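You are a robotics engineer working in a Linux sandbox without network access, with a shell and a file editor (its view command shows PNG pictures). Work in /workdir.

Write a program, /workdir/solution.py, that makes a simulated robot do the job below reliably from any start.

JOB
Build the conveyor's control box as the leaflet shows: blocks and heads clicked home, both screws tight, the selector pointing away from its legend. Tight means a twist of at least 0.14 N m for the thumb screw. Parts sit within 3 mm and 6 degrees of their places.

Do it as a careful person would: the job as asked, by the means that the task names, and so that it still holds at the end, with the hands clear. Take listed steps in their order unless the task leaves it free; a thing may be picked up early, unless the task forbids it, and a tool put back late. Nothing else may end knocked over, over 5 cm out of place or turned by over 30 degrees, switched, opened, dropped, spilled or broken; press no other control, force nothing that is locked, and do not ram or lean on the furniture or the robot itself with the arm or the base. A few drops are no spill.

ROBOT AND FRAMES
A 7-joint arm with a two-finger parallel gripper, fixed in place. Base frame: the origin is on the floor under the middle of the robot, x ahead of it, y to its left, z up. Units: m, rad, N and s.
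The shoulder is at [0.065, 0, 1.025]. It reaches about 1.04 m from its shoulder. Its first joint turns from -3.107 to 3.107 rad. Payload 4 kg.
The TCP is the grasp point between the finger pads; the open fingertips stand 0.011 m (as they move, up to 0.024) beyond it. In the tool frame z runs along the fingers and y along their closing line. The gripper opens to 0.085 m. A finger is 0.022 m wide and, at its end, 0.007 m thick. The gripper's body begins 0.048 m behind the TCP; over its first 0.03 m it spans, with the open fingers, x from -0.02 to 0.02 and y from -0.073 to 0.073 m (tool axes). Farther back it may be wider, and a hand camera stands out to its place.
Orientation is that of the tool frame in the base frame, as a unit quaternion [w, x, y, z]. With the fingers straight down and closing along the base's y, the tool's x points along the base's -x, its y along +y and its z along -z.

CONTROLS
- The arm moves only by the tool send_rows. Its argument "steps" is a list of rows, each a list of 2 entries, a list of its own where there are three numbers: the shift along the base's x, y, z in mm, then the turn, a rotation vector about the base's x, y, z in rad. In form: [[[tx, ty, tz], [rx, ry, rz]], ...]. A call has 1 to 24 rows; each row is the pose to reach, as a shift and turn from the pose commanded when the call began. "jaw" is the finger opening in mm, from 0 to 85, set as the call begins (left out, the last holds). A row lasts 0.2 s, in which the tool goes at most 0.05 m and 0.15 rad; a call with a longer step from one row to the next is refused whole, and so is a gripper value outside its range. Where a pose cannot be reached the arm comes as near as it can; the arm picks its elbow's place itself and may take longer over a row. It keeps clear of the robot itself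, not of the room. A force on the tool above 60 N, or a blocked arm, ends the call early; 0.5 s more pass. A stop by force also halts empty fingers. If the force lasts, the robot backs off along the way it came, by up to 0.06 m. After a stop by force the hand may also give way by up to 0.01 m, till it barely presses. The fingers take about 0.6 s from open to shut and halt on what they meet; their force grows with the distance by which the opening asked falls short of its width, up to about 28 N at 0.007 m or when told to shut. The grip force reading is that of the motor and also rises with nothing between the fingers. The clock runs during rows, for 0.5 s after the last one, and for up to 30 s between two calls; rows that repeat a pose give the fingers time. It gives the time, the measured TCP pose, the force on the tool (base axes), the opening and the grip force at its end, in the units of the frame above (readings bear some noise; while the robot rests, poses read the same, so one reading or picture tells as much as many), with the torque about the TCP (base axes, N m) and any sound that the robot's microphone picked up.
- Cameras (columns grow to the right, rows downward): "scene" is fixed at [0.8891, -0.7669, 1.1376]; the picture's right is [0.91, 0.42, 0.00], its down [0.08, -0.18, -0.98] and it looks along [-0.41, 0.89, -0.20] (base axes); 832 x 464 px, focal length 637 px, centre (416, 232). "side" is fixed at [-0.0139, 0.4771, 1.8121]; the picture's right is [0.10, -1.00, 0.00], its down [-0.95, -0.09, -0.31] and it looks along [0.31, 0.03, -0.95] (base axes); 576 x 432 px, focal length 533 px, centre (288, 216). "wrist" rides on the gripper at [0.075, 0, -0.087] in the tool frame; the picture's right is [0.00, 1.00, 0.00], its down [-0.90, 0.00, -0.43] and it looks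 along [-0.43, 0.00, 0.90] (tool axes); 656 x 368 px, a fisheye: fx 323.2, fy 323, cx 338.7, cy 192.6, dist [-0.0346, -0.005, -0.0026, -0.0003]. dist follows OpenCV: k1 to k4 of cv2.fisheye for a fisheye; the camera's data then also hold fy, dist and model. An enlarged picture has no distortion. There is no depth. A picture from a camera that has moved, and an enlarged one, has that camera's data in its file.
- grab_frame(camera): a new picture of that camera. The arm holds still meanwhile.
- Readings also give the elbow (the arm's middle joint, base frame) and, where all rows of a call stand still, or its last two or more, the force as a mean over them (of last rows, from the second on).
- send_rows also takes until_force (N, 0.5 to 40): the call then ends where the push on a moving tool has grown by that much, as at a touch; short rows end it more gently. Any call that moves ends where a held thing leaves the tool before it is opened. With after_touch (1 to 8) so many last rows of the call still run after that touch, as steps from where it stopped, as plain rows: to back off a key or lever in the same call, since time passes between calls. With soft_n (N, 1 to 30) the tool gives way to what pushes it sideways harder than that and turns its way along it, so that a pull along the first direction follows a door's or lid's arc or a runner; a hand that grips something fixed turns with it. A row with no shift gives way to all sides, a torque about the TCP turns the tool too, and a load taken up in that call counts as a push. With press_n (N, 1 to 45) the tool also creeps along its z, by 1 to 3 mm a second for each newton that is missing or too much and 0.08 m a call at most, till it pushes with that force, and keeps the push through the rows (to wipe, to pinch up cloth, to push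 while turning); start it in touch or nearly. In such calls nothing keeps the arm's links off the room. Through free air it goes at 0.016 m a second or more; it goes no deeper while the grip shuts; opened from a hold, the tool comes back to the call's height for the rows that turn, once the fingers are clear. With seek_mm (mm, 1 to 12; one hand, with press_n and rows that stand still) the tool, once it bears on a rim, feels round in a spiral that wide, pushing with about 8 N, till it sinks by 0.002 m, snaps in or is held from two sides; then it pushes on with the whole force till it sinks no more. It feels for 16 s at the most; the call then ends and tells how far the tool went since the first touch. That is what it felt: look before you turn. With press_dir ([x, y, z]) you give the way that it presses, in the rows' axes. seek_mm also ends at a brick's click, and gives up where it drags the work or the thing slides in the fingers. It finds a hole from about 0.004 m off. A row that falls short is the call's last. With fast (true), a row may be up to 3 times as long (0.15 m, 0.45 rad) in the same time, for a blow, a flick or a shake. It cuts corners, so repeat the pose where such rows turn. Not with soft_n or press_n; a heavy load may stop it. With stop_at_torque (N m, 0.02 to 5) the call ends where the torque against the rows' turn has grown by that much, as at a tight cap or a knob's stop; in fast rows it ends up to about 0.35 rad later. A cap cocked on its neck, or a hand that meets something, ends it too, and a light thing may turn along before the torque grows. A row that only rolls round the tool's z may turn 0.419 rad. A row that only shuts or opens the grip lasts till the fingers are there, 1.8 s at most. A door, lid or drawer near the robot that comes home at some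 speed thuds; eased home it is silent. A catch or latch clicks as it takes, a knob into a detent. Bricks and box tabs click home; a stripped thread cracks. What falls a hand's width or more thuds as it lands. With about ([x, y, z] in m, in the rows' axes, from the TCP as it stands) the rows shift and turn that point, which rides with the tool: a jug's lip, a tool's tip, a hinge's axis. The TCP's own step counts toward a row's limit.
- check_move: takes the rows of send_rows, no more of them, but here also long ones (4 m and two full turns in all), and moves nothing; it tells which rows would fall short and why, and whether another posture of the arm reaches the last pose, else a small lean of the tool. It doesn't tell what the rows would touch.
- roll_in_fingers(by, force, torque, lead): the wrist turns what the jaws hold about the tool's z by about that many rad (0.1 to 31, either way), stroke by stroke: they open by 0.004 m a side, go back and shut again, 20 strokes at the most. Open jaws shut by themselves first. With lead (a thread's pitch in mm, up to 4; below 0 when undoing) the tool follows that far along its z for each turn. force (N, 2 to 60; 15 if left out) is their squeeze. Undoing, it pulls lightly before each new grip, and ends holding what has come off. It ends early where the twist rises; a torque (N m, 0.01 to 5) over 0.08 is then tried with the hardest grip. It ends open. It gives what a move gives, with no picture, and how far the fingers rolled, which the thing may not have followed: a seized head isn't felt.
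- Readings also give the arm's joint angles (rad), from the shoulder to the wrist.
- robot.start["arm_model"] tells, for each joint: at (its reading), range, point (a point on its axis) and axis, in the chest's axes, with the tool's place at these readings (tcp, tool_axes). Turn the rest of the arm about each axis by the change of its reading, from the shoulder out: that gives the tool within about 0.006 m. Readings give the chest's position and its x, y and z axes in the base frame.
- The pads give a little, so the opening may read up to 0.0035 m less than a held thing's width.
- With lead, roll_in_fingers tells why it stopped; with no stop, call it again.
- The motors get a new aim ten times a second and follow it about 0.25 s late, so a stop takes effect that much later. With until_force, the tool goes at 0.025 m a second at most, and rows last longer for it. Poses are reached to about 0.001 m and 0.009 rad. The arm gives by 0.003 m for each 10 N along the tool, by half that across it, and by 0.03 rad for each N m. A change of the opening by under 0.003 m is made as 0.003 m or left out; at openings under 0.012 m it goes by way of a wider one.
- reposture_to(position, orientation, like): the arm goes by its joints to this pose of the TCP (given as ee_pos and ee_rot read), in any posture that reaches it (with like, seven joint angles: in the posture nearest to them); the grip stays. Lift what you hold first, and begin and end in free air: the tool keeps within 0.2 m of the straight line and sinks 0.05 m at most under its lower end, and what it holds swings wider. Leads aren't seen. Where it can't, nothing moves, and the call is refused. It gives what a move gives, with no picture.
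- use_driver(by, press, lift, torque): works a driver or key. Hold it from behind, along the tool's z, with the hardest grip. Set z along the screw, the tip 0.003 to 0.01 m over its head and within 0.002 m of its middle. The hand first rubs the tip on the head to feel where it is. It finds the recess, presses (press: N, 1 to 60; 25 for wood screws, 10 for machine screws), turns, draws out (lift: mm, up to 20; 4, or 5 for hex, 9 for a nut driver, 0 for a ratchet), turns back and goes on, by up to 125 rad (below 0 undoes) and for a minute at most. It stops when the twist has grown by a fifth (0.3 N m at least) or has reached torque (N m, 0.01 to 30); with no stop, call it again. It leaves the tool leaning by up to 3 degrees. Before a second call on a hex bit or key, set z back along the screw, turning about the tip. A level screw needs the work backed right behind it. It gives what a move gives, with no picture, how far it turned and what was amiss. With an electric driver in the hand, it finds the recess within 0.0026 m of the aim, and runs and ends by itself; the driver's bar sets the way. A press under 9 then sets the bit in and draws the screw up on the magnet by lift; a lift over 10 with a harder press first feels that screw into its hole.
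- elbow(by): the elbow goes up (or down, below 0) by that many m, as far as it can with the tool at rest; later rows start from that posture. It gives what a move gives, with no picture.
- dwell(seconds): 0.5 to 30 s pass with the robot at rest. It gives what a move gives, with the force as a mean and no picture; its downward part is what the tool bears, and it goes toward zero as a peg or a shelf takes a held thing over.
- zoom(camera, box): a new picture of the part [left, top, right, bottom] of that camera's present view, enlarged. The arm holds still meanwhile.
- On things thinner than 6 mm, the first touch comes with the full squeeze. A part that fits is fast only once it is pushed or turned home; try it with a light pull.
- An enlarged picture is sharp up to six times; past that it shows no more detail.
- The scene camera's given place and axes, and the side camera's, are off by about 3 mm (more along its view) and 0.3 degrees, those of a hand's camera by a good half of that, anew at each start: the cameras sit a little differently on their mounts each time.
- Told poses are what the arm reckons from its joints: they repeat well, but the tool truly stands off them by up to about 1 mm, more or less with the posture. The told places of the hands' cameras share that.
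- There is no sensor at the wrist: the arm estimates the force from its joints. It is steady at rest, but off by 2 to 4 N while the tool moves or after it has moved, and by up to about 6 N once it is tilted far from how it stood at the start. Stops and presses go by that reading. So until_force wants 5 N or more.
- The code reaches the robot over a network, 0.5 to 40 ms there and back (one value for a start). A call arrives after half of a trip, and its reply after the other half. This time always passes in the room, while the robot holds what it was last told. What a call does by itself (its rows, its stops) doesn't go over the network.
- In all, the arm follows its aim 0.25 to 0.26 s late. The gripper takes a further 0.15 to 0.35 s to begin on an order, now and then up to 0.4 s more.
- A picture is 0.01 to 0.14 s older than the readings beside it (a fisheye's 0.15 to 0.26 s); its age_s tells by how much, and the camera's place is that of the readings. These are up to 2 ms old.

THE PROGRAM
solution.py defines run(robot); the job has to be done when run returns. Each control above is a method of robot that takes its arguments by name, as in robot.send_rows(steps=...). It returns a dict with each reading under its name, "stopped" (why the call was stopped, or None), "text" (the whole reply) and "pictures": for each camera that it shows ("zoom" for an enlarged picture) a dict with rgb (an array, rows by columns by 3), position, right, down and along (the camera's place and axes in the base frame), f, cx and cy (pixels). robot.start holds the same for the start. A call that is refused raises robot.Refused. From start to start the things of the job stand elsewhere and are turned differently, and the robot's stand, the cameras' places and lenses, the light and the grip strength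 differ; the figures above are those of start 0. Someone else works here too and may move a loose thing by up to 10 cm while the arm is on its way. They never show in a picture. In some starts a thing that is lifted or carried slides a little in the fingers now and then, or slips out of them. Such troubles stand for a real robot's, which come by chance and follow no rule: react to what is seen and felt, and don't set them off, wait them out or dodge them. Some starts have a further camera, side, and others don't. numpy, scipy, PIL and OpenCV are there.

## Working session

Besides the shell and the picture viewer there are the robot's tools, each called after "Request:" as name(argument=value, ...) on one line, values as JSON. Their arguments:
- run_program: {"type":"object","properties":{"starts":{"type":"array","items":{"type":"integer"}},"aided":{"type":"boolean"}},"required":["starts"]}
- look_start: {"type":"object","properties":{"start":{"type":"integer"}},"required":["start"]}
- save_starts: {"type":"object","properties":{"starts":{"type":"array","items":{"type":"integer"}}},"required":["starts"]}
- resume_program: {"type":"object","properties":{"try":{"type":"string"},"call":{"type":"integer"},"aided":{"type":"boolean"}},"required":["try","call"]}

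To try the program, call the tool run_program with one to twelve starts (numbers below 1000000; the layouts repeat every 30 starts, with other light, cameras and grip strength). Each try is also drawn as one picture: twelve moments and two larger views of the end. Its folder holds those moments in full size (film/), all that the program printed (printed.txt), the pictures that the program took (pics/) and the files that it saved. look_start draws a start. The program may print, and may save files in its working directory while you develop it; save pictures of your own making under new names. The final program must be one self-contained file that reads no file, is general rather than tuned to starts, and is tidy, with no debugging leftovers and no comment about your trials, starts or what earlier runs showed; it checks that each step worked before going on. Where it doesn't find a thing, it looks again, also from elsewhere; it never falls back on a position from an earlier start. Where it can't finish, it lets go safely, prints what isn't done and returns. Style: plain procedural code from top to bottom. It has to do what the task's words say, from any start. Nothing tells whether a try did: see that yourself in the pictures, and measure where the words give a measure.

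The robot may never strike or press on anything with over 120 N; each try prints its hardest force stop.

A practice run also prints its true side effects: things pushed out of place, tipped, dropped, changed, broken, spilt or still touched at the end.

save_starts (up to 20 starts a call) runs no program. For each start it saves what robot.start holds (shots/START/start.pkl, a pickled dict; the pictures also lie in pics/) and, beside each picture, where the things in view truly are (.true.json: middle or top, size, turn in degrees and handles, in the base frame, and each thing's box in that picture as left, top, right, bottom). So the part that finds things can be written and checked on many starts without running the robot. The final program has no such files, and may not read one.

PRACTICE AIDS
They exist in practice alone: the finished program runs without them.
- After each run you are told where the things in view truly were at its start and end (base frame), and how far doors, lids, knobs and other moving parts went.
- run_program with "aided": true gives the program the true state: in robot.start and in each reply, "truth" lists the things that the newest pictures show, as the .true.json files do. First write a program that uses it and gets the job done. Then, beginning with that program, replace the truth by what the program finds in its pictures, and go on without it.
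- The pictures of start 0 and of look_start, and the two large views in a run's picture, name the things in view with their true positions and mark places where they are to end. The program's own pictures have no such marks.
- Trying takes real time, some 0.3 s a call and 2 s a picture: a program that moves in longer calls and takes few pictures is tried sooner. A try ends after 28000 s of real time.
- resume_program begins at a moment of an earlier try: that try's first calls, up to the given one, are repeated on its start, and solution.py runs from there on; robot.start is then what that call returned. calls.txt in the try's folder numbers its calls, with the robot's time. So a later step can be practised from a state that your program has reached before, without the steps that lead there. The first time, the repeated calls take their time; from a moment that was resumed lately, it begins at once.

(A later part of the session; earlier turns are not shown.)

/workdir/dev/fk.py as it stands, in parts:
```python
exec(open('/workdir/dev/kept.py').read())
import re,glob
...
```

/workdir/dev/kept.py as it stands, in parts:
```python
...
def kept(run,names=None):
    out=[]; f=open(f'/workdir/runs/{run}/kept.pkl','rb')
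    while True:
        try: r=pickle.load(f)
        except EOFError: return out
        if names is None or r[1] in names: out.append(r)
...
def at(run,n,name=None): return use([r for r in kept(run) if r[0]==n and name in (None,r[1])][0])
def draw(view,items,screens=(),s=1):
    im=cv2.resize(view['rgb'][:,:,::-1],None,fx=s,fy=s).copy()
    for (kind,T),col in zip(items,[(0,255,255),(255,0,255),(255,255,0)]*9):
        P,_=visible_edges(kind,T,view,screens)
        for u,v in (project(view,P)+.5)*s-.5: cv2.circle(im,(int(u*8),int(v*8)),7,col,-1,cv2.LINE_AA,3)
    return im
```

Request:
run_program(starts=[96,102,104,105,106,107,108,109,110,111,115,116])

```text
start 96: the program ran to its end; ended at 1102 s after 538 calls; force stops 0; side effects: none; picture: runs/028_start96/film.png
truly, at the start (base frame, m): control box base middle [0.38, 0.437, 0.771], turned -45.0 degrees; control box cover middle [0.657, 0.241, 0.769], turned -44.0 degrees; green legend plate middle [0.441, 0.518, 0.742], turned -79.0 degrees; white legend plate middle [0.201, 0.522, 0.742], turned -55.0 degrees; yellow legend plate middle [0.053, 0.735, 0.742], turned 97.0 degrees; green contact block middle [0.022, 0.541, 0.756], turned -105.0 degrees; lamp block middle [0.346, 0.362, 0.756], turned 126.0 degrees; green contact block middle [0.176, 0.608, 0.756], turned 158.0 degrees; green contact block middle [0.482, 0.554, 0.756], turned -139.0 degrees; red contact block middle [0.367, 0.654, 0.756], turned 57.0 degrees; red contact block middle [0.158, 0.471, 0.756], turned 141.0 degrees; terminal block middle [0.087, 0.469, 0.754], turned 15.0 degrees; thumb screw middle [0.464, 0.17, 0.754], turned -118.0 degrees; thumb screw middle [0.294, 0.323, 0.754], turned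 177.0 degrees; green button head middle [0.686, -0.002, 0.754], turned -178.0 degrees; selector head middle [0.544, 0.393, 0.761], turned -30.0 degrees
truly, at the end (base frame, m): control box base middle [0.379, 0.436, 0.771], turned -45.0 degrees; control box cover middle [0.387, 0.428, 0.781], turned -45.0 degrees; green legend plate middle [0.341, 0.466, 0.808], turned -45.0 degrees; white legend plate middle [0.375, 0.432, 0.808], turned -45.0 degrees; yellow legend plate middle [0.409, 0.398, 0.808], turned -45.0 degrees; green contact block middle [0.338, 0.478, 0.769], turned -45.0 degrees; lamp block middle [0.353, 0.462, 0.769], turned 135.0 degrees; green contact block middle [0.387, 0.429, 0.769], turned 135.0 degrees; green contact block middle [0.372, 0.444, 0.769], turned -45.0 degrees; red contact block middle [0.405, 0.41, 0.769], turned 135.0 degrees; red contact block middle [0.421, 0.395, 0.769], turned 135.0 degrees; terminal block middle [0.436, 0.38, 0.766], turned 135.0 degrees; thumb screw middle [0.311, 0.505, 0.807], turned -95.0 degrees; thumb screw middle [0.448, 0.368, 0.807], turned 136.0 degrees; green button head middle [0.345, 0.47, 0.811], turned -137.0 degrees; selector head middle [0.379, 0.436, 0.818], turned -45.0 degrees
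The box is built.

start 102: the program ran to its end; ended at 1364 s after 605 calls; force stops 0; side effects: none; picture: runs/028_start102/film.png
truly, at the start (base frame, m): control box base middle [0.394, 0.316, 0.771], turned 34.0 degrees; control box cover middle [0.531, 0.08, 0.769], turned -30.0 degrees; green legend plate middle [0.069, 0.79, 0.742], turned 118.0 degrees; white legend plate middle [0.222, 0.393, 0.742], turned -75.0 degrees; yellow legend plate middle [-0.006, 0.697, 0.742], turned -29.0 degrees; green contact block middle [0.312, 0.593, 0.756], turned 30.0 degrees; lamp block middle [0.526, 0.445, 0.756], turned -35.0 degrees; green contact block middle [0.378, 0.455, 0.756], turned 78.0 degrees; green contact block middle [0.275, 0.502, 0.756], turned -17.0 degrees; red contact block middle [0.358, 0.557, 0.756], turned -90.0 degrees; red contact block middle [0.016, 0.573, 0.756], turned 37.0 degrees; terminal block middle [0.204, 0.562, 0.754], turned 132.0 degrees; thumb screw middle [0.402, 0.527, 0.754], turned 94.0 degrees; thumb screw middle [0.712, 0.333, 0.754], turned 63.0 degrees; green button head middle [0.584, 0.4, 0.754], turned 93.0 degrees; selector head middle [0.557, 0.306, 0.761], turned -131.0 degrees
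truly, at the end (base frame, m): control box base middle [0.395, 0.316, 0.771], turned 34.0 degrees; control box cover middle [0.404, 0.323, 0.781], turned 34.0 degrees; green legend plate middle [0.359, 0.286, 0.808], turned 34.0 degrees; white legend plate middle [0.398, 0.312, 0.808], turned 34.0 degrees; yellow legend plate middle [0.438, 0.339, 0.808], turned 35.0 degrees; green contact block middle [0.346, 0.284, 0.769], turned 34.0 degrees; lamp block middle [0.364, 0.296, 0.769], turned 34.0 degrees; green contact block middle [0.404, 0.323, 0.769], turned 34.0 degrees; green contact block middle [0.386, 0.31, 0.769], turned 34.0 degrees; red contact block middle [0.426, 0.337, 0.769], turned -146.0 degrees; red contact block middle [0.444, 0.349, 0.769], turned 34.0 degrees; terminal block middle [0.461, 0.361, 0.766], turned 34.0 degrees; thumb screw middle [0.475, 0.371, 0.807], turned 63.0 degrees; thumb screw middle [0.314, 0.262, 0.807], turned 54.0 degrees; green button head middle [0.355, 0.29, 0.811], turned -174.0 degrees; selector head middle [0.395, 0.317, 0.818], turned 35.0 degrees
Trying again: the cover has been moved
The box is built.

start 104: the program ran to its end; ended at 1509 s after 689 calls; force stops 0; side effects: none; picture: runs/028_start104/film.png
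truly, at the start (base frame, m): control box base middle [0.595, 0.118, 0.771], turned -94.0 degrees; control box cover middle [0.784, -0.319, 0.769], turned -99.0 degrees; green legend plate middle [0.813, 0.443, 0.742], turned 3.0 degrees; white legend plate middle [0.764, 0.431, 0.745], turned 86.0 degrees; yellow legend plate middle [0.726, 0.149, 0.742], turned -19.0 degrees; green contact block middle [0.478, 0.325, 0.756], turned -157.0 degrees; lamp block middle [0.604, 0.401, 0.756], turned 77.0 degrees; green contact block middle [0.489, 0.159, 0.756], turned -29.0 degrees; green contact block middle [0.462, 0.393, 0.756], turned -172.0 degrees; red contact block middle [0.567, 0.478, 0.756], turned -7.0 degrees; red contact block middle [0.449, 0.262, 0.756], turned -164.0 degrees; terminal block middle [0.457, 0.098, 0.754], turned -69.0 degrees; thumb screw middle [0.742, -0.104, 0.754], turned -76.0 degrees; thumb screw middle [0.787, 0.01, 0.754], turned -141.0 degrees; green button head middle [0.432, -0.121, 0.754], turned 93.0 degrees; selector head middle [0.686, -0.089, 0.761], turned -162.0 degrees
truly, at the end (base frame, m): control box base middle [0.596, 0.118, 0.771], turned -94.0 degrees; control box cover middle [0.596, 0.107, 0.781], turned -94.0 degrees; green legend plate middle [0.594, 0.167, 0.808], turned -94.0 degrees; white legend plate middle [0.591, 0.119, 0.808], turned -94.0 degrees; yellow legend plate middle [0.588, 0.07, 0.808], turned -94.0 degrees; green contact block middle [0.596, 0.107, 0.769], turned -94.0 degrees; lamp block middle [0.599, 0.155, 0.769], turned 86.0 degrees; green contact block middle [0.6, 0.177, 0.769], turned 86.0 degrees; green contact block middle [0.597, 0.129, 0.769], turned -94.0 degrees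; red contact block middle [0.592, 0.059, 0.769], turned 86.0 degrees; red contact block middle [0.594, 0.081, 0.769], turned -94.0 degrees; terminal block middle [0.591, 0.038, 0.766], turned 86.0 degrees; thumb screw middle [0.59, 0.021, 0.807], turned 101.0 degrees; thumb screw middle [0.603, 0.215, 0.807], turned -126.0 degrees; green button head middle [0.6, 0.166, 0.811], turned 101.0 degrees; selector head middle [0.597, 0.118, 0.818], turned -92.0 degrees
Trying again: the screw is not in the fingers
The box is built.

start 105: the program ran to its end; ended at 1680 s after 730 calls; force stops 0; side effects: none; picture: runs/028_start105/film.png
truly, at the start (base frame, m): control box base middle [0.28, 0.38, 0.771], turned 36.0 degrees; control box cover middle [0.612, 0.261, 0.769], turned -45.0 degrees; green legend plate middle [0.051, 0.554, 0.742], turned -54.0 degrees; white legend plate middle [0.22, 0.737, 0.742], turned 119.0 degrees; yellow legend plate middle [0.206, 0.476, 0.742], turned -46.0 degrees; green contact block middle [0.34, 0.57, 0.756], turned 154.0 degrees; lamp block middle [0.163, 0.534, 0.756], turned -17.0 degrees; green contact block middle [0.002, 0.474, 0.756], turned 69.0 degrees; green contact block middle [0.094, 0.603, 0.756], turned 60.0 degrees; red contact block middle [0.017, 0.654, 0.756], turned -53.0 degrees; red contact block middle [0.114, 0.375, 0.756], turned -168.0 degrees; terminal block middle [0.382, 0.561, 0.754], turned -48.0 degrees; thumb screw middle [0.647, 0.129, 0.754], turned -171.0 degrees; thumb screw middle [0.409, 0.357, 0.754], turned 46.0 degrees; green button head middle [0.358, 0.304, 0.754], turned -168.0 degrees; selector head middle [0.775, 0.137, 0.761], turned 154.0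 degrees
truly, at the end (base frame, m): control box base middle [0.28, 0.379, 0.771], turned 36.0 degrees; control box cover middle [0.289, 0.385, 0.781], turned 36.0 degrees; green legend plate middle [0.245, 0.346, 0.808], turned 36.0 degrees; white legend plate middle [0.284, 0.375, 0.808], turned 36.0 degrees; yellow legend plate middle [0.322, 0.402, 0.808], turned 36.0 degrees; green contact block middle [0.289, 0.385, 0.769], turned 36.0 degrees; lamp block middle [0.25, 0.357, 0.769], turned -144.0 degrees; green contact block middle [0.271, 0.372, 0.769], turned 36.0 degrees; green contact block middle [0.232, 0.344, 0.769], turned 37.0 degrees; red contact block middle [0.328, 0.414, 0.769], turned -144.0 degrees; red contact block middle [0.31, 0.401, 0.769], turned -144.0 degrees; terminal block middle [0.345, 0.426, 0.766], turned -144.0 degrees; thumb screw middle [0.202, 0.321, 0.807], turned -158.0 degrees; thumb screw middle [0.358, 0.436, 0.807], turned 5.0 degrees; green button head middle [0.241, 0.351, 0.811], turned -87.0 degrees; selector head middle [0.28, 0.379, 0.818], turned 34.0 degrees
Trying again: stopped in row 20: the held thing left the tool; the commanded pose is now the measured one
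Trying again: stopped in row 10: the held thing left the tool; the commanded pose is now the measured one
The box is built.

start 106: the program ran to its end; ended at 1235 s after 596 calls; force stops 0; side effects: none; picture: runs/028_start106/film.png
truly, at the start (base frame, m): control box base middle [0.312, 0.517, 0.771], turned 131.0 degrees; control box cover middle [0.653, 0.395, 0.769], turned -36.0 degrees; green legend plate middle [0.154, 0.521, 0.742], turned -8.0 degrees; white legend plate middle [0.346, 0.639, 0.742], turned 162.0 degrees; yellow legend plate middle [0.063, 0.635, 0.742], turned 33.0 degrees; green contact block middle [0.415, 0.686, 0.756], turned -137.0 degrees; lamp block middle [0.4, 0.576, 0.756], turned -123.0 degrees; green contact block middle [0.489, 0.392, 0.756], turned 37.0 degrees; green contact block middle [0.46, 0.638, 0.756], turned -10.0 degrees; red contact block middle [0.143, 0.64, 0.756], turned 60.0 degrees; red contact block middle [0.311, 0.826, 0.756], turned -159.0 degrees; terminal block middle [0.026, 0.766, 0.754], turned -10.0 degrees; thumb screw middle [0.296, 0.328, 0.754], turned -101.0 degrees; thumb screw middle [0.66, 0.253, 0.754], turned -67.0 degrees; green button head middle [0.439, 0.317, 0.754], turned -82.0 degrees; selector head middle [0.505, 0.127, 0.761], turned 21.0 degrees
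truly, at the end (base frame, m): control box base middle [0.312, 0.517, 0.771], turned 131.0 degrees; control box cover middle [0.306, 0.525, 0.781], turned 131.0 degrees; green legend plate middle [0.349, 0.485, 0.808], turned 131.0 degrees; white legend plate middle [0.318, 0.521, 0.808], turned 131.0 degrees; yellow legend plate middle [0.286, 0.557, 0.808], turned 131.0 degrees; green contact block middle [0.351, 0.473, 0.769], turned -49.0 degrees; lamp block middle [0.337, 0.489, 0.769], turned -49.0 degrees; green contact block middle [0.305, 0.525, 0.769], turned 131.0 degrees; green contact block middle [0.32, 0.509, 0.769], turned 131.0 degrees; red contact block middle [0.274, 0.562, 0.769], turned 131.0 degrees; red contact block middle [0.288, 0.545, 0.769], turned -48.0 degrees; terminal block middle [0.26, 0.577, 0.766], turned 131.0 degrees; thumb screw middle [0.249, 0.59, 0.807], turned -111.0 degrees; thumb screw middle [0.376, 0.444, 0.807], turned -65.0 degrees; green button head middle [0.345, 0.481, 0.811], turned -71.0 degrees; selector head middle [0.313, 0.517, 0.818], turned 129.0 degrees
The box is built.

start 107: the program ran to its end; ended at 1207 s after 565 calls; force stops 0; side effects: none; picture: runs/028_start107/film.png
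truly, at the start (base frame, m): control box base middle [0.4, 0.351, 0.771], turned -67.0 degrees; control box cover middle [0.753, 0.215, 0.769], turned -21.0 degrees; green legend plate middle [0.099, 0.377, 0.742], turned 41.0 degrees; white legend plate middle [0.003, 0.615, 0.742], turned -107.0 degrees; yellow legend plate middle [0.156, 0.6, 0.758], turned 58.0 degrees; green contact block middle [0.358, 0.592, 0.756], turned 78.0 degrees; lamp block middle [0.047, 0.53, 0.756], turned 122.0 degrees; green contact block middle [0.462, 0.494, 0.756], turned 133.0 degrees; green contact block middle [0.234, 0.763, 0.756], turned 25.0 degrees; red contact block middle [0.223, 0.454, 0.756], turned 45.0 degrees; red contact block middle [0.333, 0.534, 0.756], turned -34.0 degrees; terminal block middle [0.115, 0.553, 0.754], turned 53.0 degrees; thumb screw middle [0.578, 0.276, 0.754], turned 147.0 degrees; thumb screw middle [0.552, 0.438, 0.754], turned -85.0 degrees; green button head middle [0.676, 0.117, 0.754], turned 106.0 degrees; selector head middle [0.619, 0.312, 0.761], turned 131.0 degrees
truly, at the end (base frame, m): control box base middle [0.4, 0.351, 0.771], turned -67.0 degrees; control box cover middle [0.405, 0.341, 0.781], turned -67.0 degrees; green legend plate middle [0.377, 0.393, 0.808], turned -67.0 degrees; white legend plate middle [0.396, 0.349, 0.808], turned -67.0 degrees; yellow legend plate middle [0.414, 0.305, 0.808], turned -67.0 degrees; green contact block middle [0.405, 0.341, 0.769], turned 113.0 degrees; lamp block middle [0.386, 0.385, 0.769], turned 113.0 degrees; green contact block middle [0.396, 0.361, 0.769], turned 113.0 degrees; green contact block middle [0.377, 0.405, 0.769], turned 113.0 degrees; red contact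 block middle [0.415, 0.317, 0.769], turned 113.0 degrees; red contact block middle [0.423, 0.297, 0.769], turned -67.0 degrees; terminal block middle [0.432, 0.277, 0.766], turned 113.0 degrees; thumb screw middle [0.363, 0.44, 0.807], turned 145.0 degrees; thumb screw middle [0.438, 0.262, 0.807], turned -117.0 degrees; green button head middle [0.382, 0.395, 0.811], turned 117.0 degrees; selector head middle [0.401, 0.351, 0.818], turned -65.0 degrees
The box is built.

start 108: the program ran to its end; ended at 1674 s after 761 calls; force stops 0; side effects: none; picture: runs/028_start108/film.png
truly, at the start (base frame, m): control box base middle [0.329, 0.423, 0.771], turned -48.0 degrees; control box cover middle [0.679, 0.296, 0.769], turned 102.0 degrees; green legend plate middle [0.211, 0.601, 0.745], turned 33.0 degrees; white legend plate middle [0.076, 0.425, 0.742], turned -128.0 degrees; yellow legend plate middle [0.193, 0.662, 0.758], turned 1.0 degrees; green contact block middle [0.05, 0.612, 0.756], turned -48.0 degrees; lamp block middle [0.08, 0.504, 0.756], turned -75.0 degrees; green contact block middle [-0.053, 0.723, 0.756], turned -83.0 degrees; green contact block middle [0.173, 0.329, 0.756], turned 17.0 degrees; red contact block middle [0.017, 0.528, 0.756], turned -77.0 degrees; red contact block middle [0.272, 0.825, 0.756], turned 170.0 degrees; terminal block middle [0.234, 0.753, 0.754], turned -15.0 degrees; thumb screw middle [0.359, 0.221, 0.754], turned 160.0 degrees; thumb screw middle [0.336, 0.529, 0.754], turned -29.0 degrees; green button head middle [0.443, 0.1, 0.754], turned 114.0 degrees; selector head middle [0.502, 0.027, 0.761], turned 72.0 degrees
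truly, at the end (base frame, m): control box base middle [0.33, 0.424, 0.771], turned -48.0 degrees; control box cover middle [0.338, 0.416, 0.781], turned -48.0 degrees; green legend plate middle [0.294, 0.456, 0.808], turned -48.0 degrees; white legend plate middle [0.326, 0.42, 0.808], turned -48.0 degrees; yellow legend plate middle [0.358, 0.385, 0.808], turned -48.0 degrees; green contact block middle [0.323, 0.432, 0.769], turned -48.0 degrees; lamp block middle [0.306, 0.452, 0.769], turned -48.0 degrees; green contact block middle [0.338, 0.416, 0.769], turned -48.0 degrees; green contact block middle [0.291, 0.468, 0.769], turned 132.0 degrees; red contact block middle [0.37, 0.38, 0.769], turned -48.0 degrees; red contact block middle [0.355, 0.397, 0.769], turned 132.0 degrees; terminal block middle [0.384, 0.365, 0.766], turned -48.0 degrees; thumb screw middle [0.395, 0.352, 0.807], turned -164.0 degrees; thumb screw middle [0.265, 0.496, 0.807], turned -55.0 degrees; green button head middle [0.298, 0.46, 0.811], turned 38.0 degrees; selector head middle [0.33, 0.424, 0.818], turned -49.0 degrees
Trying again: stopped in row 5: the held thing left the tool; the commanded pose is now the measured one
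Trying again: stopped in row 4: the held thing left the tool; the commanded pose is now the measured one
The box is built.

start 109: the program ran to its end; ended at 1542 s after 700 calls; force stops 0; side effects: none; picture: runs/028_start109/film.png
truly, at the start (base frame, m): control box base middle [0.443, 0.354, 0.771], turned -45.0 degrees; control box cover middle [0.591, 0.369, 0.769], turned -44.0 degrees; green legend plate middle [0.095, 0.459, 0.742], turned 54.0 degrees; white legend plate middle [0.219, 0.663, 0.753], turned 152.0 degrees; yellow legend plate middle [0.465, 0.551, 0.742], turned -175.0 degrees; green contact block middle [0.02, 0.58, 0.756], turned 70.0 degrees; lamp block middle [0.247, 0.336, 0.756], turned -62.0 degrees; green contact block middle [0.333, 0.305, 0.756], turned -122.0 degrees; green contact block middle [0.299, 0.509, 0.756], turned -158.0 degrees; red contact block middle [0.28, 0.773, 0.756], turned -106.0 degrees; red contact block middle [0.136, 0.679, 0.756], turned 114.0 degrees; terminal block middle [0.425, 0.677, 0.754], turned 86.0 degrees; thumb screw middle [0.591, 0.267, 0.754], turned -44.0 degrees; thumb screw middle [0.468, 0.147, 0.754], turned 7.0 degrees; green button head middle [0.342, 0.213, 0.754], turned -124.0 degrees; selector head middle [0.687, -0.007, 0.761], turned 153.0 degrees
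truly, at the end (base frame, m): control box base middle [0.445, 0.354, 0.771], turned -45.0 degrees; control box cover middle [0.453, 0.347, 0.781], turned -45.0 degrees; green legend plate middle [0.408, 0.384, 0.808], turned -45.0 degrees; white legend plate middle [0.222, 0.631, 0.745], turned -180.0 degrees; yellow legend plate middle [0.465, 0.551, 0.742], turned -175.0 degrees; green contact block middle [0.452, 0.346, 0.769], turned -45.0 degrees; lamp block middle [0.418, 0.38, 0.769], turned -45.0 degrees; green contact block middle [0.403, 0.396, 0.769], turned -45.0 degrees; green contact block middle [0.437, 0.362, 0.769], turned 135.0 degrees; red contact block middle [0.471, 0.328, 0.769], turned 135.0 degrees; red contact block middle [0.486, 0.313, 0.769], turned -45.0 degrees; terminal block middle [0.501, 0.298, 0.766], turned -45.0 degrees; thumb screw middle [0.376, 0.423, 0.807], turned -49.0 degrees; thumb screw middle [0.513, 0.286, 0.807], turned 1.0 degrees; green button head middle [0.342, 0.213, 0.754], turned -124.0 degrees; selector head middle [0.687, -0.007, 0.761], turned 153.0 degrees
Trying again: stopped in row 3: the held thing left the tool; the commanded pose is now the measured one
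Trying again: the white plate is not in the fingers
Trying again: the white plate is not in the fingers
Trying again: the white plate is not in the fingers
Trying again: the white plate is not in the fingers
Trying again: the white plate is not in the fingers
Trying again: the white plate is not in the fingers
Trying again: the white plate is not in the fingers
Not done: white plate, yellow plate, button head, selector head, mushroom head

start 110: the program ran to its end; ended at 1346 s after 618 calls; force stops 0; side effects: none; picture: runs/028_start110/film.png
truly, at the start (base frame, m): control box base middle [0.309, 0.329, 0.771], turned 132.0 degrees; control box cover middle [0.737, 0.213, 0.769], turned 96.0 degrees; green legend plate middle [0.027, 0.597, 0.742], turned 146.0 degrees; white legend plate middle [0.249, 0.695, 0.742], turned -150.0 degrees; yellow legend plate middle [0.172, 0.724, 0.751], turned -50.0 degrees; green contact block middle [0.308, 0.643, 0.756], turned -176.0 degrees; lamp block middle [0.185, 0.471, 0.756], turned 64.0 degrees; green contact block middle [0.328, 0.439, 0.756], turned 38.0 degrees; green contact block middle [0.43, 0.403, 0.756], turned 88.0 degrees; red contact block middle [0.071, 0.421, 0.756], turned -155.0 degrees; red contact block middle [0.095, 0.465, 0.756], turned -122.0 degrees; terminal block middle [0.136, 0.582, 0.754], turned 163.0 degrees; thumb screw middle [0.404, 0.108, 0.754], turned -81.0 degrees; thumb screw middle [0.505, 0.296, 0.754], turned -71.0 degrees; green button head middle [0.541, 0.245, 0.754], turned -110.0 degrees; selector head middle [0.482, 0.058, 0.761], turned 76.0 degrees
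truly, at the end (base frame, m): control box base middle [0.309, 0.329, 0.771], turned 132.0 degrees; control box cover middle [0.301, 0.337, 0.781], turned 132.0 degrees; green legend plate middle [0.345, 0.297, 0.808], turned 132.0 degrees; white legend plate middle [0.313, 0.333, 0.808], turned 132.0 degrees; yellow legend plate middle [0.281, 0.369, 0.808], turned 132.0 degrees; green contact block middle [0.348, 0.285, 0.769], turned -48.0 degrees; lamp block middle [0.334, 0.301, 0.769], turned 132.0 degrees; green contact block middle [0.316, 0.32, 0.769], turned 132.0 degrees; green contact block middle [0.301, 0.337, 0.769], turned 132.0 degrees; red contact block middle [0.284, 0.356, 0.769], turned -48.0 degrees; red contact block middle [0.269, 0.372, 0.769], turned -48.0 degrees; terminal block middle [0.255, 0.388, 0.766], turned 132.0 degrees; thumb screw middle [0.244, 0.401, 0.807], turned -84.0 degrees; thumb screw middle [0.374, 0.256, 0.807], turned -82.0 degrees; green button head middle [0.341, 0.294, 0.811], turned -82.0 degrees; selector head middle [0.309, 0.329, 0.818], turned 130.0 degrees
Trying again: stopped in row 17: the held thing left the tool; the commanded pose is now the measured one
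Trying again: stopped in row 18: the held thing left the tool; the commanded pose is now the measured one
The box is built.

start 111: the program ran to its end; ended at 1420 s after 623 calls; force stops 0; side effects: none; picture: runs/028_start111/film.png
truly, at the start (base frame, m): control box base middle [0.525, 0.104, 0.771], turned -88.0 degrees; control box cover middle [0.619, -0.273, 0.769], turned -76.0 degrees; green legend plate middle [0.494, 0.286, 0.742], turned -176.0 degrees; white legend plate middle [0.68, 0.364, 0.745], turned 141.0 degrees; yellow legend plate middle [0.28, 0.431, 0.742], turned -51.0 degrees; green contact block middle [0.319, 0.248, 0.756], turned -156.0 degrees; lamp block middle [0.389, 0.186, 0.756], turned 67.0 degrees; green contact block middle [0.308, 0.182, 0.756], turned 29.0 degrees; green contact block middle [0.355, 0.135, 0.756], turned -93.0 degrees; red contact block middle [0.488, 0.362, 0.756], turned -128.0 degrees; red contact block middle [0.537, 0.505, 0.756], turned -175.0 degrees; terminal block middle [0.359, 0.538, 0.754], turned 148.0 degrees; thumb screw middle [0.563, -0.118, 0.754], turned 28.0 degrees; thumb screw middle [0.446, 0.091, 0.754], turned -45.0 degrees; green button head middle [0.432, 0.028, 0.754], turned -99.0 degrees; selector head middle [0.288, -0.226, 0.761], turned -23.0 degrees
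truly, at the end (base frame, m): control box base middle [0.526, 0.104, 0.771], turned -88.0 degrees; control box cover middle [0.526, 0.094, 0.781], turned -88.0 degrees; green legend plate middle [0.519, 0.152, 0.808], turned -88.0 degrees; white legend plate middle [0.521, 0.105, 0.808], turned -88.0 degrees; yellow legend plate middle [0.522, 0.057, 0.808], turned -88.0 degrees; green contact block middle [0.524, 0.163, 0.769], turned -89.0 degrees; lamp block middle [0.524, 0.141, 0.769], turned 92.0 degrees; green contact block middle [0.526, 0.093, 0.769], turned 92.0 degrees; green contact block middle [0.525, 0.115, 0.769], turned -88.0 degrees; red contact block middle [0.527, 0.067, 0.769], turned -88.0 degrees; red contact block middle [0.527, 0.045, 0.769], turned -88.0 degrees; terminal block middle [0.528, 0.024, 0.766], turned 92.0 degrees; thumb screw middle [0.528, 0.007, 0.807], turned -119.0 degrees; thumb screw middle [0.523, 0.201, 0.807], turned -48.0 degrees; green button head middle [0.524, 0.153, 0.811], turned -89.0 degrees; selector head middle [0.526, 0.105, 0.818], turned -90.0 degrees
Trying again: the screw is not in the fingers
The box is built.

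start 115: the program ran to its end; ended at 1374 s after 630 calls; force stops 0; side effects: none; picture: runs/028_start115/film.png
truly, at the start (base frame, m): control box base middle [0.504, 0.57, 0.771], turned -54.0 degrees; control box cover middle [0.769, 0.342, 0.769], turned 57.0 degrees; green legend plate middle [0.264, 0.641, 0.742], turned 121.0 degrees; white legend plate middle [0.209, 0.469, 0.742], turned -65.0 degrees; yellow legend plate middle [0.121, 0.495, 0.742], turned 176.0 degrees; green contact block middle [0.196, 0.608, 0.756], turned 49.0 degrees; lamp block middle [0.252, 0.363, 0.756], turned -15.0 degrees; green contact block middle [0.12, 0.586, 0.756], turned -154.0 degrees; green contact block middle [0.022, 0.736, 0.756], turned -24.0 degrees; red contact block middle [0.318, 0.547, 0.756], turned 43.0 degrees; red contact block middle [0.321, 0.441, 0.756], turned 155.0 degrees; terminal block middle [0.388, 0.736, 0.754], turned 29.0 degrees; thumb screw middle [0.613, 0.035, 0.754], turned -42.0 degrees; thumb screw middle [0.445, 0.204, 0.754], turned 54.0 degrees; green button head middle [0.46, 0.317, 0.754], turned 11.0 degrees; selector head middle [0.521, 0.36, 0.761], turned 58.0 degrees
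truly, at the end (base frame, m): control box base middle [0.497, 0.53, 0.771], turned -38.0 degrees; control box cover middle [0.506, 0.523, 0.781], turned -38.0 degrees; green legend plate middle [0.455, 0.555, 0.808], turned -38.0 degrees; white legend plate middle [0.493, 0.525, 0.808], turned -38.0 degrees; yellow legend plate middle [0.532, 0.496, 0.808], turned -38.0 degrees; green contact block middle [0.505, 0.523, 0.769], turned -38.0 degrees; lamp block middle [0.468, 0.553, 0.769], turned 142.0 degrees; green contact block middle [0.488, 0.537, 0.769], turned 142.0 degrees; red contact block middle [0.543, 0.493, 0.769], turned -38.0 degrees; red contact block middle [0.526, 0.507, 0.769], turned 142.0 degrees; terminal block middle [0.56, 0.48, 0.766], turned -38.0 degrees; thumb screw middle [0.573, 0.47, 0.807], turned -41.0 degrees; thumb screw middle [0.42, 0.59, 0.807], turned 68.0 degrees; green button head middle [0.459, 0.56, 0.811], turned 27.0 degrees; selector head middle [0.497, 0.53, 0.818], turned -38.0 degrees; red mushroom head middle [0.535, 0.5, 0.82], turned 172.0 degrees
Trying again: stopped in row 6: the held thing left the tool; the commanded pose is now the measured one
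The box is built.

start 116: the program ran to its end; ended at 1238 s after 577 calls; force stops 0; side effects: none; picture: runs/028_start116/film.png
truly, at the start (base frame, m): control box base middle [0.421, 0.53, 0.771], turned 142.0 degrees; control box cover middle [0.777, 0.26, 0.769], turned -34.0 degrees; green legend plate middle [0.02, 0.653, 0.742], turned 157.0 degrees; white legend plate middle [0.042, 0.709, 0.742], turned -134.0 degrees; yellow legend plate middle [0.251, 0.651, 0.742], turned 66.0 degrees; green contact block middle [0.309, 0.316, 0.756], turned -103.0 degrees; lamp block middle [0.328, 0.461, 0.756], turned 87.0 degrees; green contact block middle [0.137, 0.694, 0.756], turned -76.0 degrees; green contact block middle [0.451, 0.326, 0.756], turned -122.0 degrees; red contact block middle [0.259, 0.527, 0.756], turned -33.0 degrees; red contact block middle [0.273, 0.355, 0.756], turned -174.0 degrees; terminal block middle [0.16, 0.57, 0.754], turned -16.0 degrees; thumb screw middle [0.679, 0.405, 0.754], turned -85.0 degrees; thumb screw middle [0.602, 0.346, 0.754], turned 19.0 degrees; green button head middle [0.394, 0.288, 0.754], turned -53.0 degrees; selector head middle [0.552, 0.137, 0.761], turned 124.0 degrees
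truly, at the end (base frame, m): control box base middle [0.421, 0.529, 0.771], turned 142.0 degrees; control box cover middle [0.412, 0.536, 0.781], turned 142.0 degrees; green legend plate middle [0.462, 0.504, 0.808], turned 142.0 degrees; white legend plate middle [0.424, 0.533, 0.808], turned 142.0 degrees; yellow legend plate middle [0.386, 0.564, 0.808], turned 142.0 degrees; green contact block middle [0.467, 0.493, 0.769], turned 142.0 degrees; lamp block middle [0.45, 0.507, 0.769], turned 142.0 degrees; green contact block middle [0.43, 0.523, 0.769], turned -38.0 degrees; green contact block middle [0.412, 0.536, 0.769], turned -38.0 degrees; red contact block middle [0.374, 0.566, 0.769], turned -38.0 degrees; red contact block middle [0.392, 0.552, 0.769], turned -37.0 degrees; terminal block middle [0.358, 0.578, 0.766], turned -38.0 degrees; thumb screw middle [0.344, 0.589, 0.807], turned -89.0 degrees; thumb screw middle [0.497, 0.47, 0.807], turned 103.0 degrees; green button head middle [0.459, 0.5, 0.811], turned -44.0 degrees; selector head middle [0.42, 0.529, 0.819], turned 142.0 degrees
Trying again: the base has been moved
The box is built.
```

```bash
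cd /workdir; sed -n '/step 11 /,$p' runs/028_start109/log.txt | grep -v elbow | cut -c1-220 | head -90; grep -h "snap" -c runs/028_*/trace.txt | tr '\n' ' '
```

```text
455 ==== step 11 white plate real 1332 s cpu 144 s clock 938.7
459 identify white plate [218.  659.5 748.7] yaw 152.2 tilt 27.7 0.9
459 seated? [-377.3   53.9  -57.5] yaw -162.7 tilt 27.7 rise -66.4 -44.0
459 plan 4.38 width 40/47 lean 0.33 roll -0.29 [144.9 561.8 740.2] yaw 152.2 tilt 0.0
461 before grip [0.12 0.32 0.  ] 0.89
469 table touch [ 3.57 11.97] [-2.1, -3.0, 9.1] False 3
470 gripped 39.9 40.6 [0.0, -2.3, 10.2] [2.09 1.05 1.76]
471    > [] stopped in row 3: the held thing left the tool; the commanded pose is now the measured one
471 MISHAP stopped in row 3: the held thing left the tool; the commanded pose is now the measured one
481 identify base [446.2 354.6 740.2] yaw -45.0 tilt 0.0 0.72
485 identify white plate [226.4 656.3 756. ] yaw 57.2 tilt 180.0 0.0
485    searched 13 white plate [233.1 654.1 747.7] yaw 146.3 tilt 23.1 0.85 1227
485 seated? [-362.5   60.8  -58.6] yaw -168.6 tilt 23.1 rise -66.1 -47.1
485 plan 2.64 width 40/54 lean 0.16 roll -0.35 [144.4 562.1 741.5] yaw 146.3 tilt 0.0
487 before grip [ 0.24 -0.52  0.  ] 0.89
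494 table touch [-0.33  7.41] [-0.3, -1.5, 1.1] False 3
495 gripped 44.9 41.4 [-0.5, -1.8, 1.1] [ 0.02 -0.16 -2.65]
495 MISHAP the white plate is not in the fingers
503 identify base [446.2 354.2 740.2] yaw -45.1 tilt 0.0 0.75
507 identify white plate [230.8 652.8 749.4] yaw 148.2 tilt 9.4 0.6
507    searched 13 white plate [231.3 653.6 747.5] yaw 148.3 tilt 21.9 0.84 1184
507 seated? [-363.7   59.   -58.8] yaw -166.6 tilt 21.9 rise -65.9 -47.9
507 plan 3.53 width 47/61 lean 0.38 roll 1.21 [142.6 564.1 740.2] yaw 118.3 tilt 0.0
509 before grip [0.1  0.11 0.  ] 0.9
517 table touch [-7.95 -0.68] [-2.1, -2.3, 3.7] False 3
518 gripped 0.0 33.1 [-2.8, -1.7, 0.9] [ 0.5  -0.58 -2.73]
518 MISHAP the white plate is not in the fingers
527 identify base [446.4 354.5 740.1] yaw -45.1 tilt 0.0 0.74
549 survey [('leaflet', '[644.9 442.4 746.1] yaw -46.4 tilt 60.0', 60439), ('drilled rack', '[642.7 117.6 740.7] yaw 134.9 tilt 0.0', 10602), ('slotted rack', '[313.  640.7 740.2] yaw 131.9 tilt 0.0', 10954), ('white pla
554 identify white plate [236.4 661.1 747.6] yaw 155.6 tilt 22.3 0.87
554 seated? [-365.5   67.4  -58.6] yaw -159.3 tilt 22.2 rise -65.7 -47.6
554 plan 5.52 width 40/54 lean 0.39 roll -0.2 [201.  561.  740.2] yaw 155.6 tilt 0.0
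556 before grip [ 0.39  0.19 -0.  ] 0.91
560 table touch [1.14 8.32] [-0.7, -3.2, 3.6] False 3
561 gripped 0.0 31.3 [-1.5, -3.0, 7.9] [0.26 1.22 1.73]
561 MISHAP the white plate is not in the fingers
573 identify base [446.2 354.4 740. ] yaw -45.1 tilt 0.0 0.76
579 identify white plate [232.  666.  753.4] yaw -115.5 tilt 180.0 0.0
579    searched 13 white plate [220.7 666.6 743.7] yaw 173.0 tilt 6.5 0.86 1080
579 seated? [-380.3   60.7  -62.3] yaw -141.9 tilt 6.4 rise -65.4 -58.4
579 plan 1.19 width 47/61 lean 0.09 roll -1.45 [205.5 560.9 741.3] yaw -156.8 tilt 0.0
581 before grip [-0.3  -0.48  0.  ] 0.86
589 table touch [4.64 8.37] [-0.7, -1.0, 1.3] True 3
590 gripped 0.0 32.7 [-0.8, -0.5, 10.3] [ 0.97  9.28 14.51]
590 MISHAP the white plate is not in the fingers
600 identify base [445.7 353.8 740. ] yaw -45.0 tilt 0.7 0.75
623 survey [('leaflet', '[645.3 443.1 744.7] yaw -46.4 tilt 60.0', 57025), ('drilled rack', '[642.7 117.7 740.7] yaw 134.8 tilt 0.0', 11440), ('slotted rack', '[299.6 631.5 740. ] yaw -45.9 tilt 0.0', 10894), ('white pla
628 identify white plate [217.8 639.5 743.4] yaw 174.4 tilt 5.9 0.88
628 seated? [-363.2   40.5  -61.9] yaw -140.6 tilt 6.6 rise -64.9 -57.8
628 plan 7.04 width 40/47 lean 0.43 roll 0.16 [149.7 561.7 740.2] yaw -155.5 tilt 0.0
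630 before grip [-0.14  0.37  0.  ] 0.91
638 table touch [1.01 4.21] [-1.4, -4.4, 11.4] False 3
639 gripped 0.0 31.0 [-5.2, -2.2, 12.2] [-3.61  1.98  1.94]
639 MISHAP the white plate is not in the fingers
650 identify base [446.3 354.7 740.1] yaw -45.0 tilt 0.0 0.73
654 identify white plate [215.7 638.8 742.1] yaw 179.3 tilt 0.0 0.0
654    searched 13 white plate [234.3 639.2 743.5] yaw -175.9 tilt 6.6 0.85 1127
654 seated? [-351.1   51.1  -62.6] yaw -130.8 tilt 6.6 rise -65.8 -58.8
654 plan 3.32 width 40/47 lean 0.17 roll 0.32 [147.8 561.2 740.2] yaw -175.7 tilt 0.0
656 before grip [0.   0.18 0.  ] 0.89
664 table touch [3.27 6.71] [-1.7, -2.7, 3.3] True 3
665 gripped 0.0 30.8 [-0.6, -1.9, 11.4] [ 6.83  4.98 10.54]
665 MISHAP the white plate is not in the fingers
676 identify base [446.1 354.6 740.1] yaw -45.1 tilt 0.0 0.73
680 identify white plate [248.5 646.8 743.9] yaw -86.8 tilt 0.0 0.0
680    searched 13 white plate [221.1 643.3 743.7] yaw -165.8 tilt 7.0 0.89 1096
684 identify white plate [220.7 643.3 743.6] yaw -165.7 tilt 7.0 0.86
684 seated? [-363.6   44.   -62.5] yaw -120.6 tilt 7.0 rise -65.7 -58.6
684 plan 0.53 width 47/61 lean 0.12 roll -1.11 [151.3 562.7 740.3] yaw -135.5 tilt 0.0
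686 before grip [ 0.71 -0.49  0.  ] 0.89
694 table touch [2.39 5.46] [-1.2, -2.3, 3.7] True 3
695    > [] stopped in row 1: the held thing left the tool; the commanded pose is now the measured one
695 gripped 0.0 33.2 [-1.8, -0.7, 2.8] [ 5.63 -0.49  7.34]
695 MISHAP the white plate is not in the fingers
695 ==== step 11 end real 2220 s cpu 365 s clock 1535.1
10 10 10 10 10 10 7 10 10 10 10 10 
```

```bash
cd /workdir; for r in 104 111; do grep -v elbow runs/028_start$r/log.txt | grep -B9 -A8 "MISHAP" | cut -c1-200; echo; done
```

```text
329 rolled ['fingers rolled: 4.887'] the twist at the wrist rose to the torque asked for
332 base [-0.13  0.08] 0.03 0.62 2
332 seen at [-0.1  0.   0.5] yaw 0.0 tilt 0.4 0.71
332 ==== step 9 screw real 1010 s cpu 122 s clock 696.7
336 identify screw [ 742.3 -104.5  740.2] yaw -0.1 tilt 0.0 0.73
336 seated? [114.5 161.3 -58.2] yaw 94.0 tilt 0.0 rise -58.2 -58.1
336 plan 0.18 width 18/32 lean 0.0 roll -0.11 False
338 before grip [-0.16 -0.09  0.  ] 0.7
341 gripped 0.0 23.0 [0.6, 1.1, -0.9] [-0.07  0.01 -0.06]
341 MISHAP the screw is not in the fingers
350 identify base [596.4 117.9 740.1] yaw -94.1 tilt 0.0 0.72
354 identify screw [ 742.4 -105.2  739.6] yaw -0.1 tilt 0.0 0.0
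354 find: not there screw
358 identify base [596.5 117.9 740. ] yaw -94.1 tilt 0.0 0.66
381 survey [('leaflet', '[852.1 145.5 745.5] yaw -83.2 tilt 60.0', 75098), ('drilled rack', '[ 554.  -167.9  740.9] yaw 105.3 tilt 0.0', 10683), ('slotted rack', '[727.8 317.3 740.9] yaw 74.5 tilt 0.0
385 identify screw [805.7 -97.7 768.4] yaw 75.2 tilt 179.5 0.75
385 seated? [103.2 224.1 -29.6] yaw 169.3 tilt 179.6 rise -85.5 -29.6
385 plan 2.95 width 18/32 lean 0.93 roll -1.25 [ 473.8 -268.5  751.1] yaw 150.3 tilt 90.1

322 rolled ['fingers rolled: 5.306'] the twist at the wrist rose to the torque asked for
325 base [ 0.07 -0.15] 0.12 0.69 2
325 seen at [-0.1  0.1  0.1] yaw 0.0 tilt 0.8 0.57
325 ==== step 9 screw real 975 s cpu 109 s clock 677.1
330 identify screw [ 563.9 -118.7  740.2] yaw 14.6 tilt 0.0 0.76
330 seated? [126.4  30.3 -58.2] yaw 102.8 tilt 0.0 rise -58.2 -58.2
330 plan 0.18 width 18/32 lean 0.0 roll -0.04 False
332 before grip [-0.23 -0.18  0.  ] 0.79
339 gripped 0.0 23.7 [0.1, 0.1, 0.2] [-0.67  0.29 -0.05]
339 MISHAP the screw is not in the fingers
349 identify base [526.4 103.6 740.3] yaw -88.2 tilt 0.0 0.75
353 identify screw [ 564.1 -118.7  739.7] yaw 14.4 tilt 0.0 0.0
353    searched 19 white plate [600.5 -72.8 778.3] yaw -123.5 tilt 73.3 0.53 102
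357 identify white plate [596.7 -69.9 764.5] yaw 58.1 tilt 73.5 0.0
357    searched 19 screw [581.3 -83.8 750.4] yaw 148.7 tilt 90.0 0.59 247
361 identify screw [581.4 -83.7 750.1] yaw 145.2 tilt 89.2 0.61
361    searched 19 screw [581.4 -83.8 750.2] yaw 146.9 tilt 89.6 0.62 249
361 seated? [ 92.1  49.  -48.1] yaw -124.9 tilt 89.6 rise -84.8 -45.6
```

```bash
cd /workdir; export OPENBLAS_NUM_THREADS=1; cat > /tmp/t12.py <<'E'
exec(open('/workdir/dev/kept.py').read())
import sys
run=sys.argv[1]; ims=[]
for n in sys.argv[2:]:
    import glob
    f=glob.glob(f'/workdir/runs/{run}/pics/{int(n):03d}_*.png')
    im=cv2.resize(cv2.imread(f[0]),(390,390)); cv2.putText(im,n,(5,20),0,0.7,(0,255,255),2); ims.append(im)
ims+=[ims[0]*0]*(-len(ims)%5)
cv2.imwrite('/tmp/a.png',np.vstack([np.hstack(ims[i:i+5]) for i in range(0,len(ims),5)]))
E
ls runs/028_start109/pics | tail -5; ls runs/028_start109/pics | grep png | wc -l; sed -n '/^45[5-9]\|^46[0-9]\|^47[0-1]/p' runs/028_start109/trace.txt | cut -c1-260
```

```text
739_zoom.png
741_zoom.json
741_zoom.png
743_zoom.json
743_zoom.png
147
455 zoom 0 {'camera': 'wrist', 'box': [229, 83, 431, 286]} None None None None [] None
456 send_rows 15 {'jaw': 85.0} [0.2002, 0.6592, 0.862] [-1.8, -0.7, 0.8] 0.0852 [1.306, 1.016, -0.119, 0.808, 0.075, 1.279, -1.468] [] None
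457 zoom 0 {'camera': 'wrist', 'box': [273, 71, 397, 194]} None None None None [] None
458 send_rows 11 {'jaw': 85.0} [0.1489, 0.6518, 0.8358] [-1.8, -3.7, -0.4] 0.0852 [1.784, 0.972, 0.229, 1.155, 0.428, 0.979, -1.969] [] None
459 zoom 0 {'camera': 'wrist', 'box': [283, 79, 403, 199]} None None None None [] None
460 send_rows 15 {'jaw': 47.0} [0.2101, 0.6439, 0.8179] [-1.5, -2.2, 0.6] 0.0473 [1.213, 0.881, -0.316, 1.361, 0.546, 0.674, -0.682] [] None
461 zoom 0 {'camera': 'wrist', 'box': [267, 127, 409, 269]} None None None None [] None
462 send_rows 3 {} [0.2125, 0.6479, 0.8037] [-0.7, -2.5, 0.0] 0.0473 [1.218, 0.909, -0.305, 1.353, 0.552, 0.654, -0.686] [] None
463 send_rows 5 {'until_force': 10} [0.2165, 0.6573, 0.7765] [-2.1, -1.6, 3.2] 0.0473 [1.227, 0.967, -0.286, 1.321, 0.562, 0.623, -0.689] [] None
464 send_rows 2 {} [0.2165, 0.6573, 0.7765] [-1.9, -2.0, 4.3] 0.0473 [1.229, 0.967, -0.284, 1.321, 0.562, 0.623, -0.691] [] None
465 send_rows 2 {} [0.2165, 0.6572, 0.7765] [-2.1, -1.1, 5.4] 0.0473 [1.229, 0.965, -0.283, 1.325, 0.564, 0.618, -0.693] [] None
466 send_rows 2 {} [0.2165, 0.6572, 0.7765] [-2.1, -1.1, 5.4] 0.0473 [1.229, 0.965, -0.283, 1.325, 0.564, 0.618, -0.693] [] None
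467 send_rows 2 {} [0.2166, 0.6572, 0.7764] [-2.1, -1.5, 6.5] 0.0476 [1.23, 0.965, -0.281, 1.326, 0.565, 0.618, -0.695] [] None
468 send_rows 2 {'jaw': 47.0} [0.2165, 0.6572, 0.7764] [-2.1, -1.5, 6.5] 0.0476 [1.23, 0.965, -0.281, 1.326, 0.565, 0.618, -0.695] [] None
469 send_rows 4 {'until_force': 5} [0.217, 0.657, 0.7761] [-2.1, -3.0, 9.1] 0.0476 [1.232, 0.965, -0.278, 1.326, 0.565, 0.616, -0.698] [] None
470 send_rows 2 {'jaw': 0.0} [0.2188, 0.6579, 0.7773] [0.0, -2.3, 10.2] 0.0399 [1.236, 0.965, -0.274, 1.323, 0.567, 0.618, -0.702] [] None
471 send_rows 5 {} [0.2167, 0.6558, 0.7866] [-1.1, -1.3, 0.8] 0.0 [1.227, 0.949, -0.288, 1.321, 0.555, 0.641, -0.688] [] stopped in row 3: the held thing left the tool; the commanded pose is now the measured one
```

```bash
cd /workdir; export OPENBLAS_NUM_THREADS=1; cat > /tmp/t12.py <<'E'
exec(open('/workdir/dev/kept.py').read())
import sys
run=sys.argv[1]; ims=[]
for n in sys.argv[2:]:
    views,thing,others=at(run,int(n),'inspect')
    col=[]
    for v in views:
        im=cv2.resize(draw(v,[(o['kind'],o['T']) for o in others if 'rack' in o['kind']]),(390,390)); cv2.putText(im,n,(5,20),0,0.7,(0,255,255),2); col.append(im)
    ims.append(np.vstack(col))
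    print(n,[(o['kind'],(o['T'][:3,3]*1000).round(0)) for o in others])
cv2.imwrite('/tmp/a.png',np.hstack(ims))
E
python3 /tmp/t12.py 028_start109 459 485 554 579 684; sed -n "/'slotted rack'/,+8p;/^def plate_shape/,/^$/p" src/10_models.py
```

```text
459 [('base', array([446., 354., 740.])), ('leaflet', array([646., 443., 747.])), ('drilled rack', array([644., 118., 741.])), ('slotted rack', array([297., 635., 741.])), ('mushroom head', array([528., 117., 740.])), ('yellow plate', array([468., 546., 740.])), ('selector head', array([689.,  -7., 740.])), ('button head', array([343., 212., 740.])), ('white plate', array([254., 699., 767.]))]
485 [('base', array([446., 355., 740.])), ('leaflet', array([646., 443., 747.])), ('drilled rack', array([644., 118., 741.])), ('slotted rack', array([297., 635., 741.])), ('mushroom head', array([528., 117., 740.])), ('yellow plate', array([468., 546., 740.])), ('selector head', array([689.,  -7., 740.])), ('button head', array([343., 212., 740.])), ('white plate', array([254., 699., 767.]))]
554 [('base', array([446., 355., 740.])), ('leaflet', array([645., 442., 746.])), ('drilled rack', array([643., 118., 741.])), ('slotted rack', array([313., 641., 740.])), ('mushroom head', array([527., 117., 740.])), ('yellow plate', array([466., 545., 740.])), ('selector head', array([688.,  -8., 740.])), ('button head', array([343., 212., 740.]))]
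579 [('base', array([446., 354., 740.])), ('leaflet', array([645., 442., 746.])), ('drilled rack', array([643., 118., 741.])), ('slotted rack', array([313., 641., 740.])), ('mushroom head', array([527., 117., 740.])), ('yellow plate', array([466., 545., 740.])), ('selector head', array([688.,  -8., 740.])), ('button head', array([343., 212., 740.]))]
684 [('base', array([446., 355., 740.])), ('leaflet', array([645., 443., 745.])), ('drilled rack', array([643., 118., 741.])), ('slotted rack', array([300., 632., 740.])), ('mushroom head', array([527., 116., 740.])), ('yellow plate', array([467., 545., 740.])), ('selector head', array([688.,  -8., 740.])), ('button head', array([342., 213., 740.])), ('white plate', array([525., 981., 740.])), ('white plate', array([ 396., 1108.,  740.])), ('white plate', array([ 452., 1048.,  740.])), ('selector head', array([ 404., 1057.,  765.]))]
def plate_shape(colour):
    bars = [((-20, 20), (-29, -14.4)), ((-20, 20), (14.4, 18)),
            ((-20, -14.4), around(14.4)), ((14.4, 20), around(14.4))]
    marks = box(colour, around(19.9), (-28.9, 17.9), (0, 3.8))['lines']
    marks += [frame(around(14.4), around(14.4), z) for z in (0, 2.7)]
    return shape([colour], [box(colour, x, y, (0, 3.8), sharp=False) for x, y in bars], marks,
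                 spacing=0.9, grips=[((0, -5.5, 5.5), Y, 47), ((0, -5.5, 5.5), X, 40)])

    'slotted rack': shape(
        [WOOD], [box(WOOD, around(100), around(34), (0, 5))]
        + [box(WOOD, around(2, x), around(23), (5, 15)) for x in np.linspace(-82.5, 82.5, 6)],
        turns=2, spacing=3),
}
SHAPES['leaflet']['rests'] = [turn(X * np.pi / 3)]


def add_to_base(kind, shift):
```

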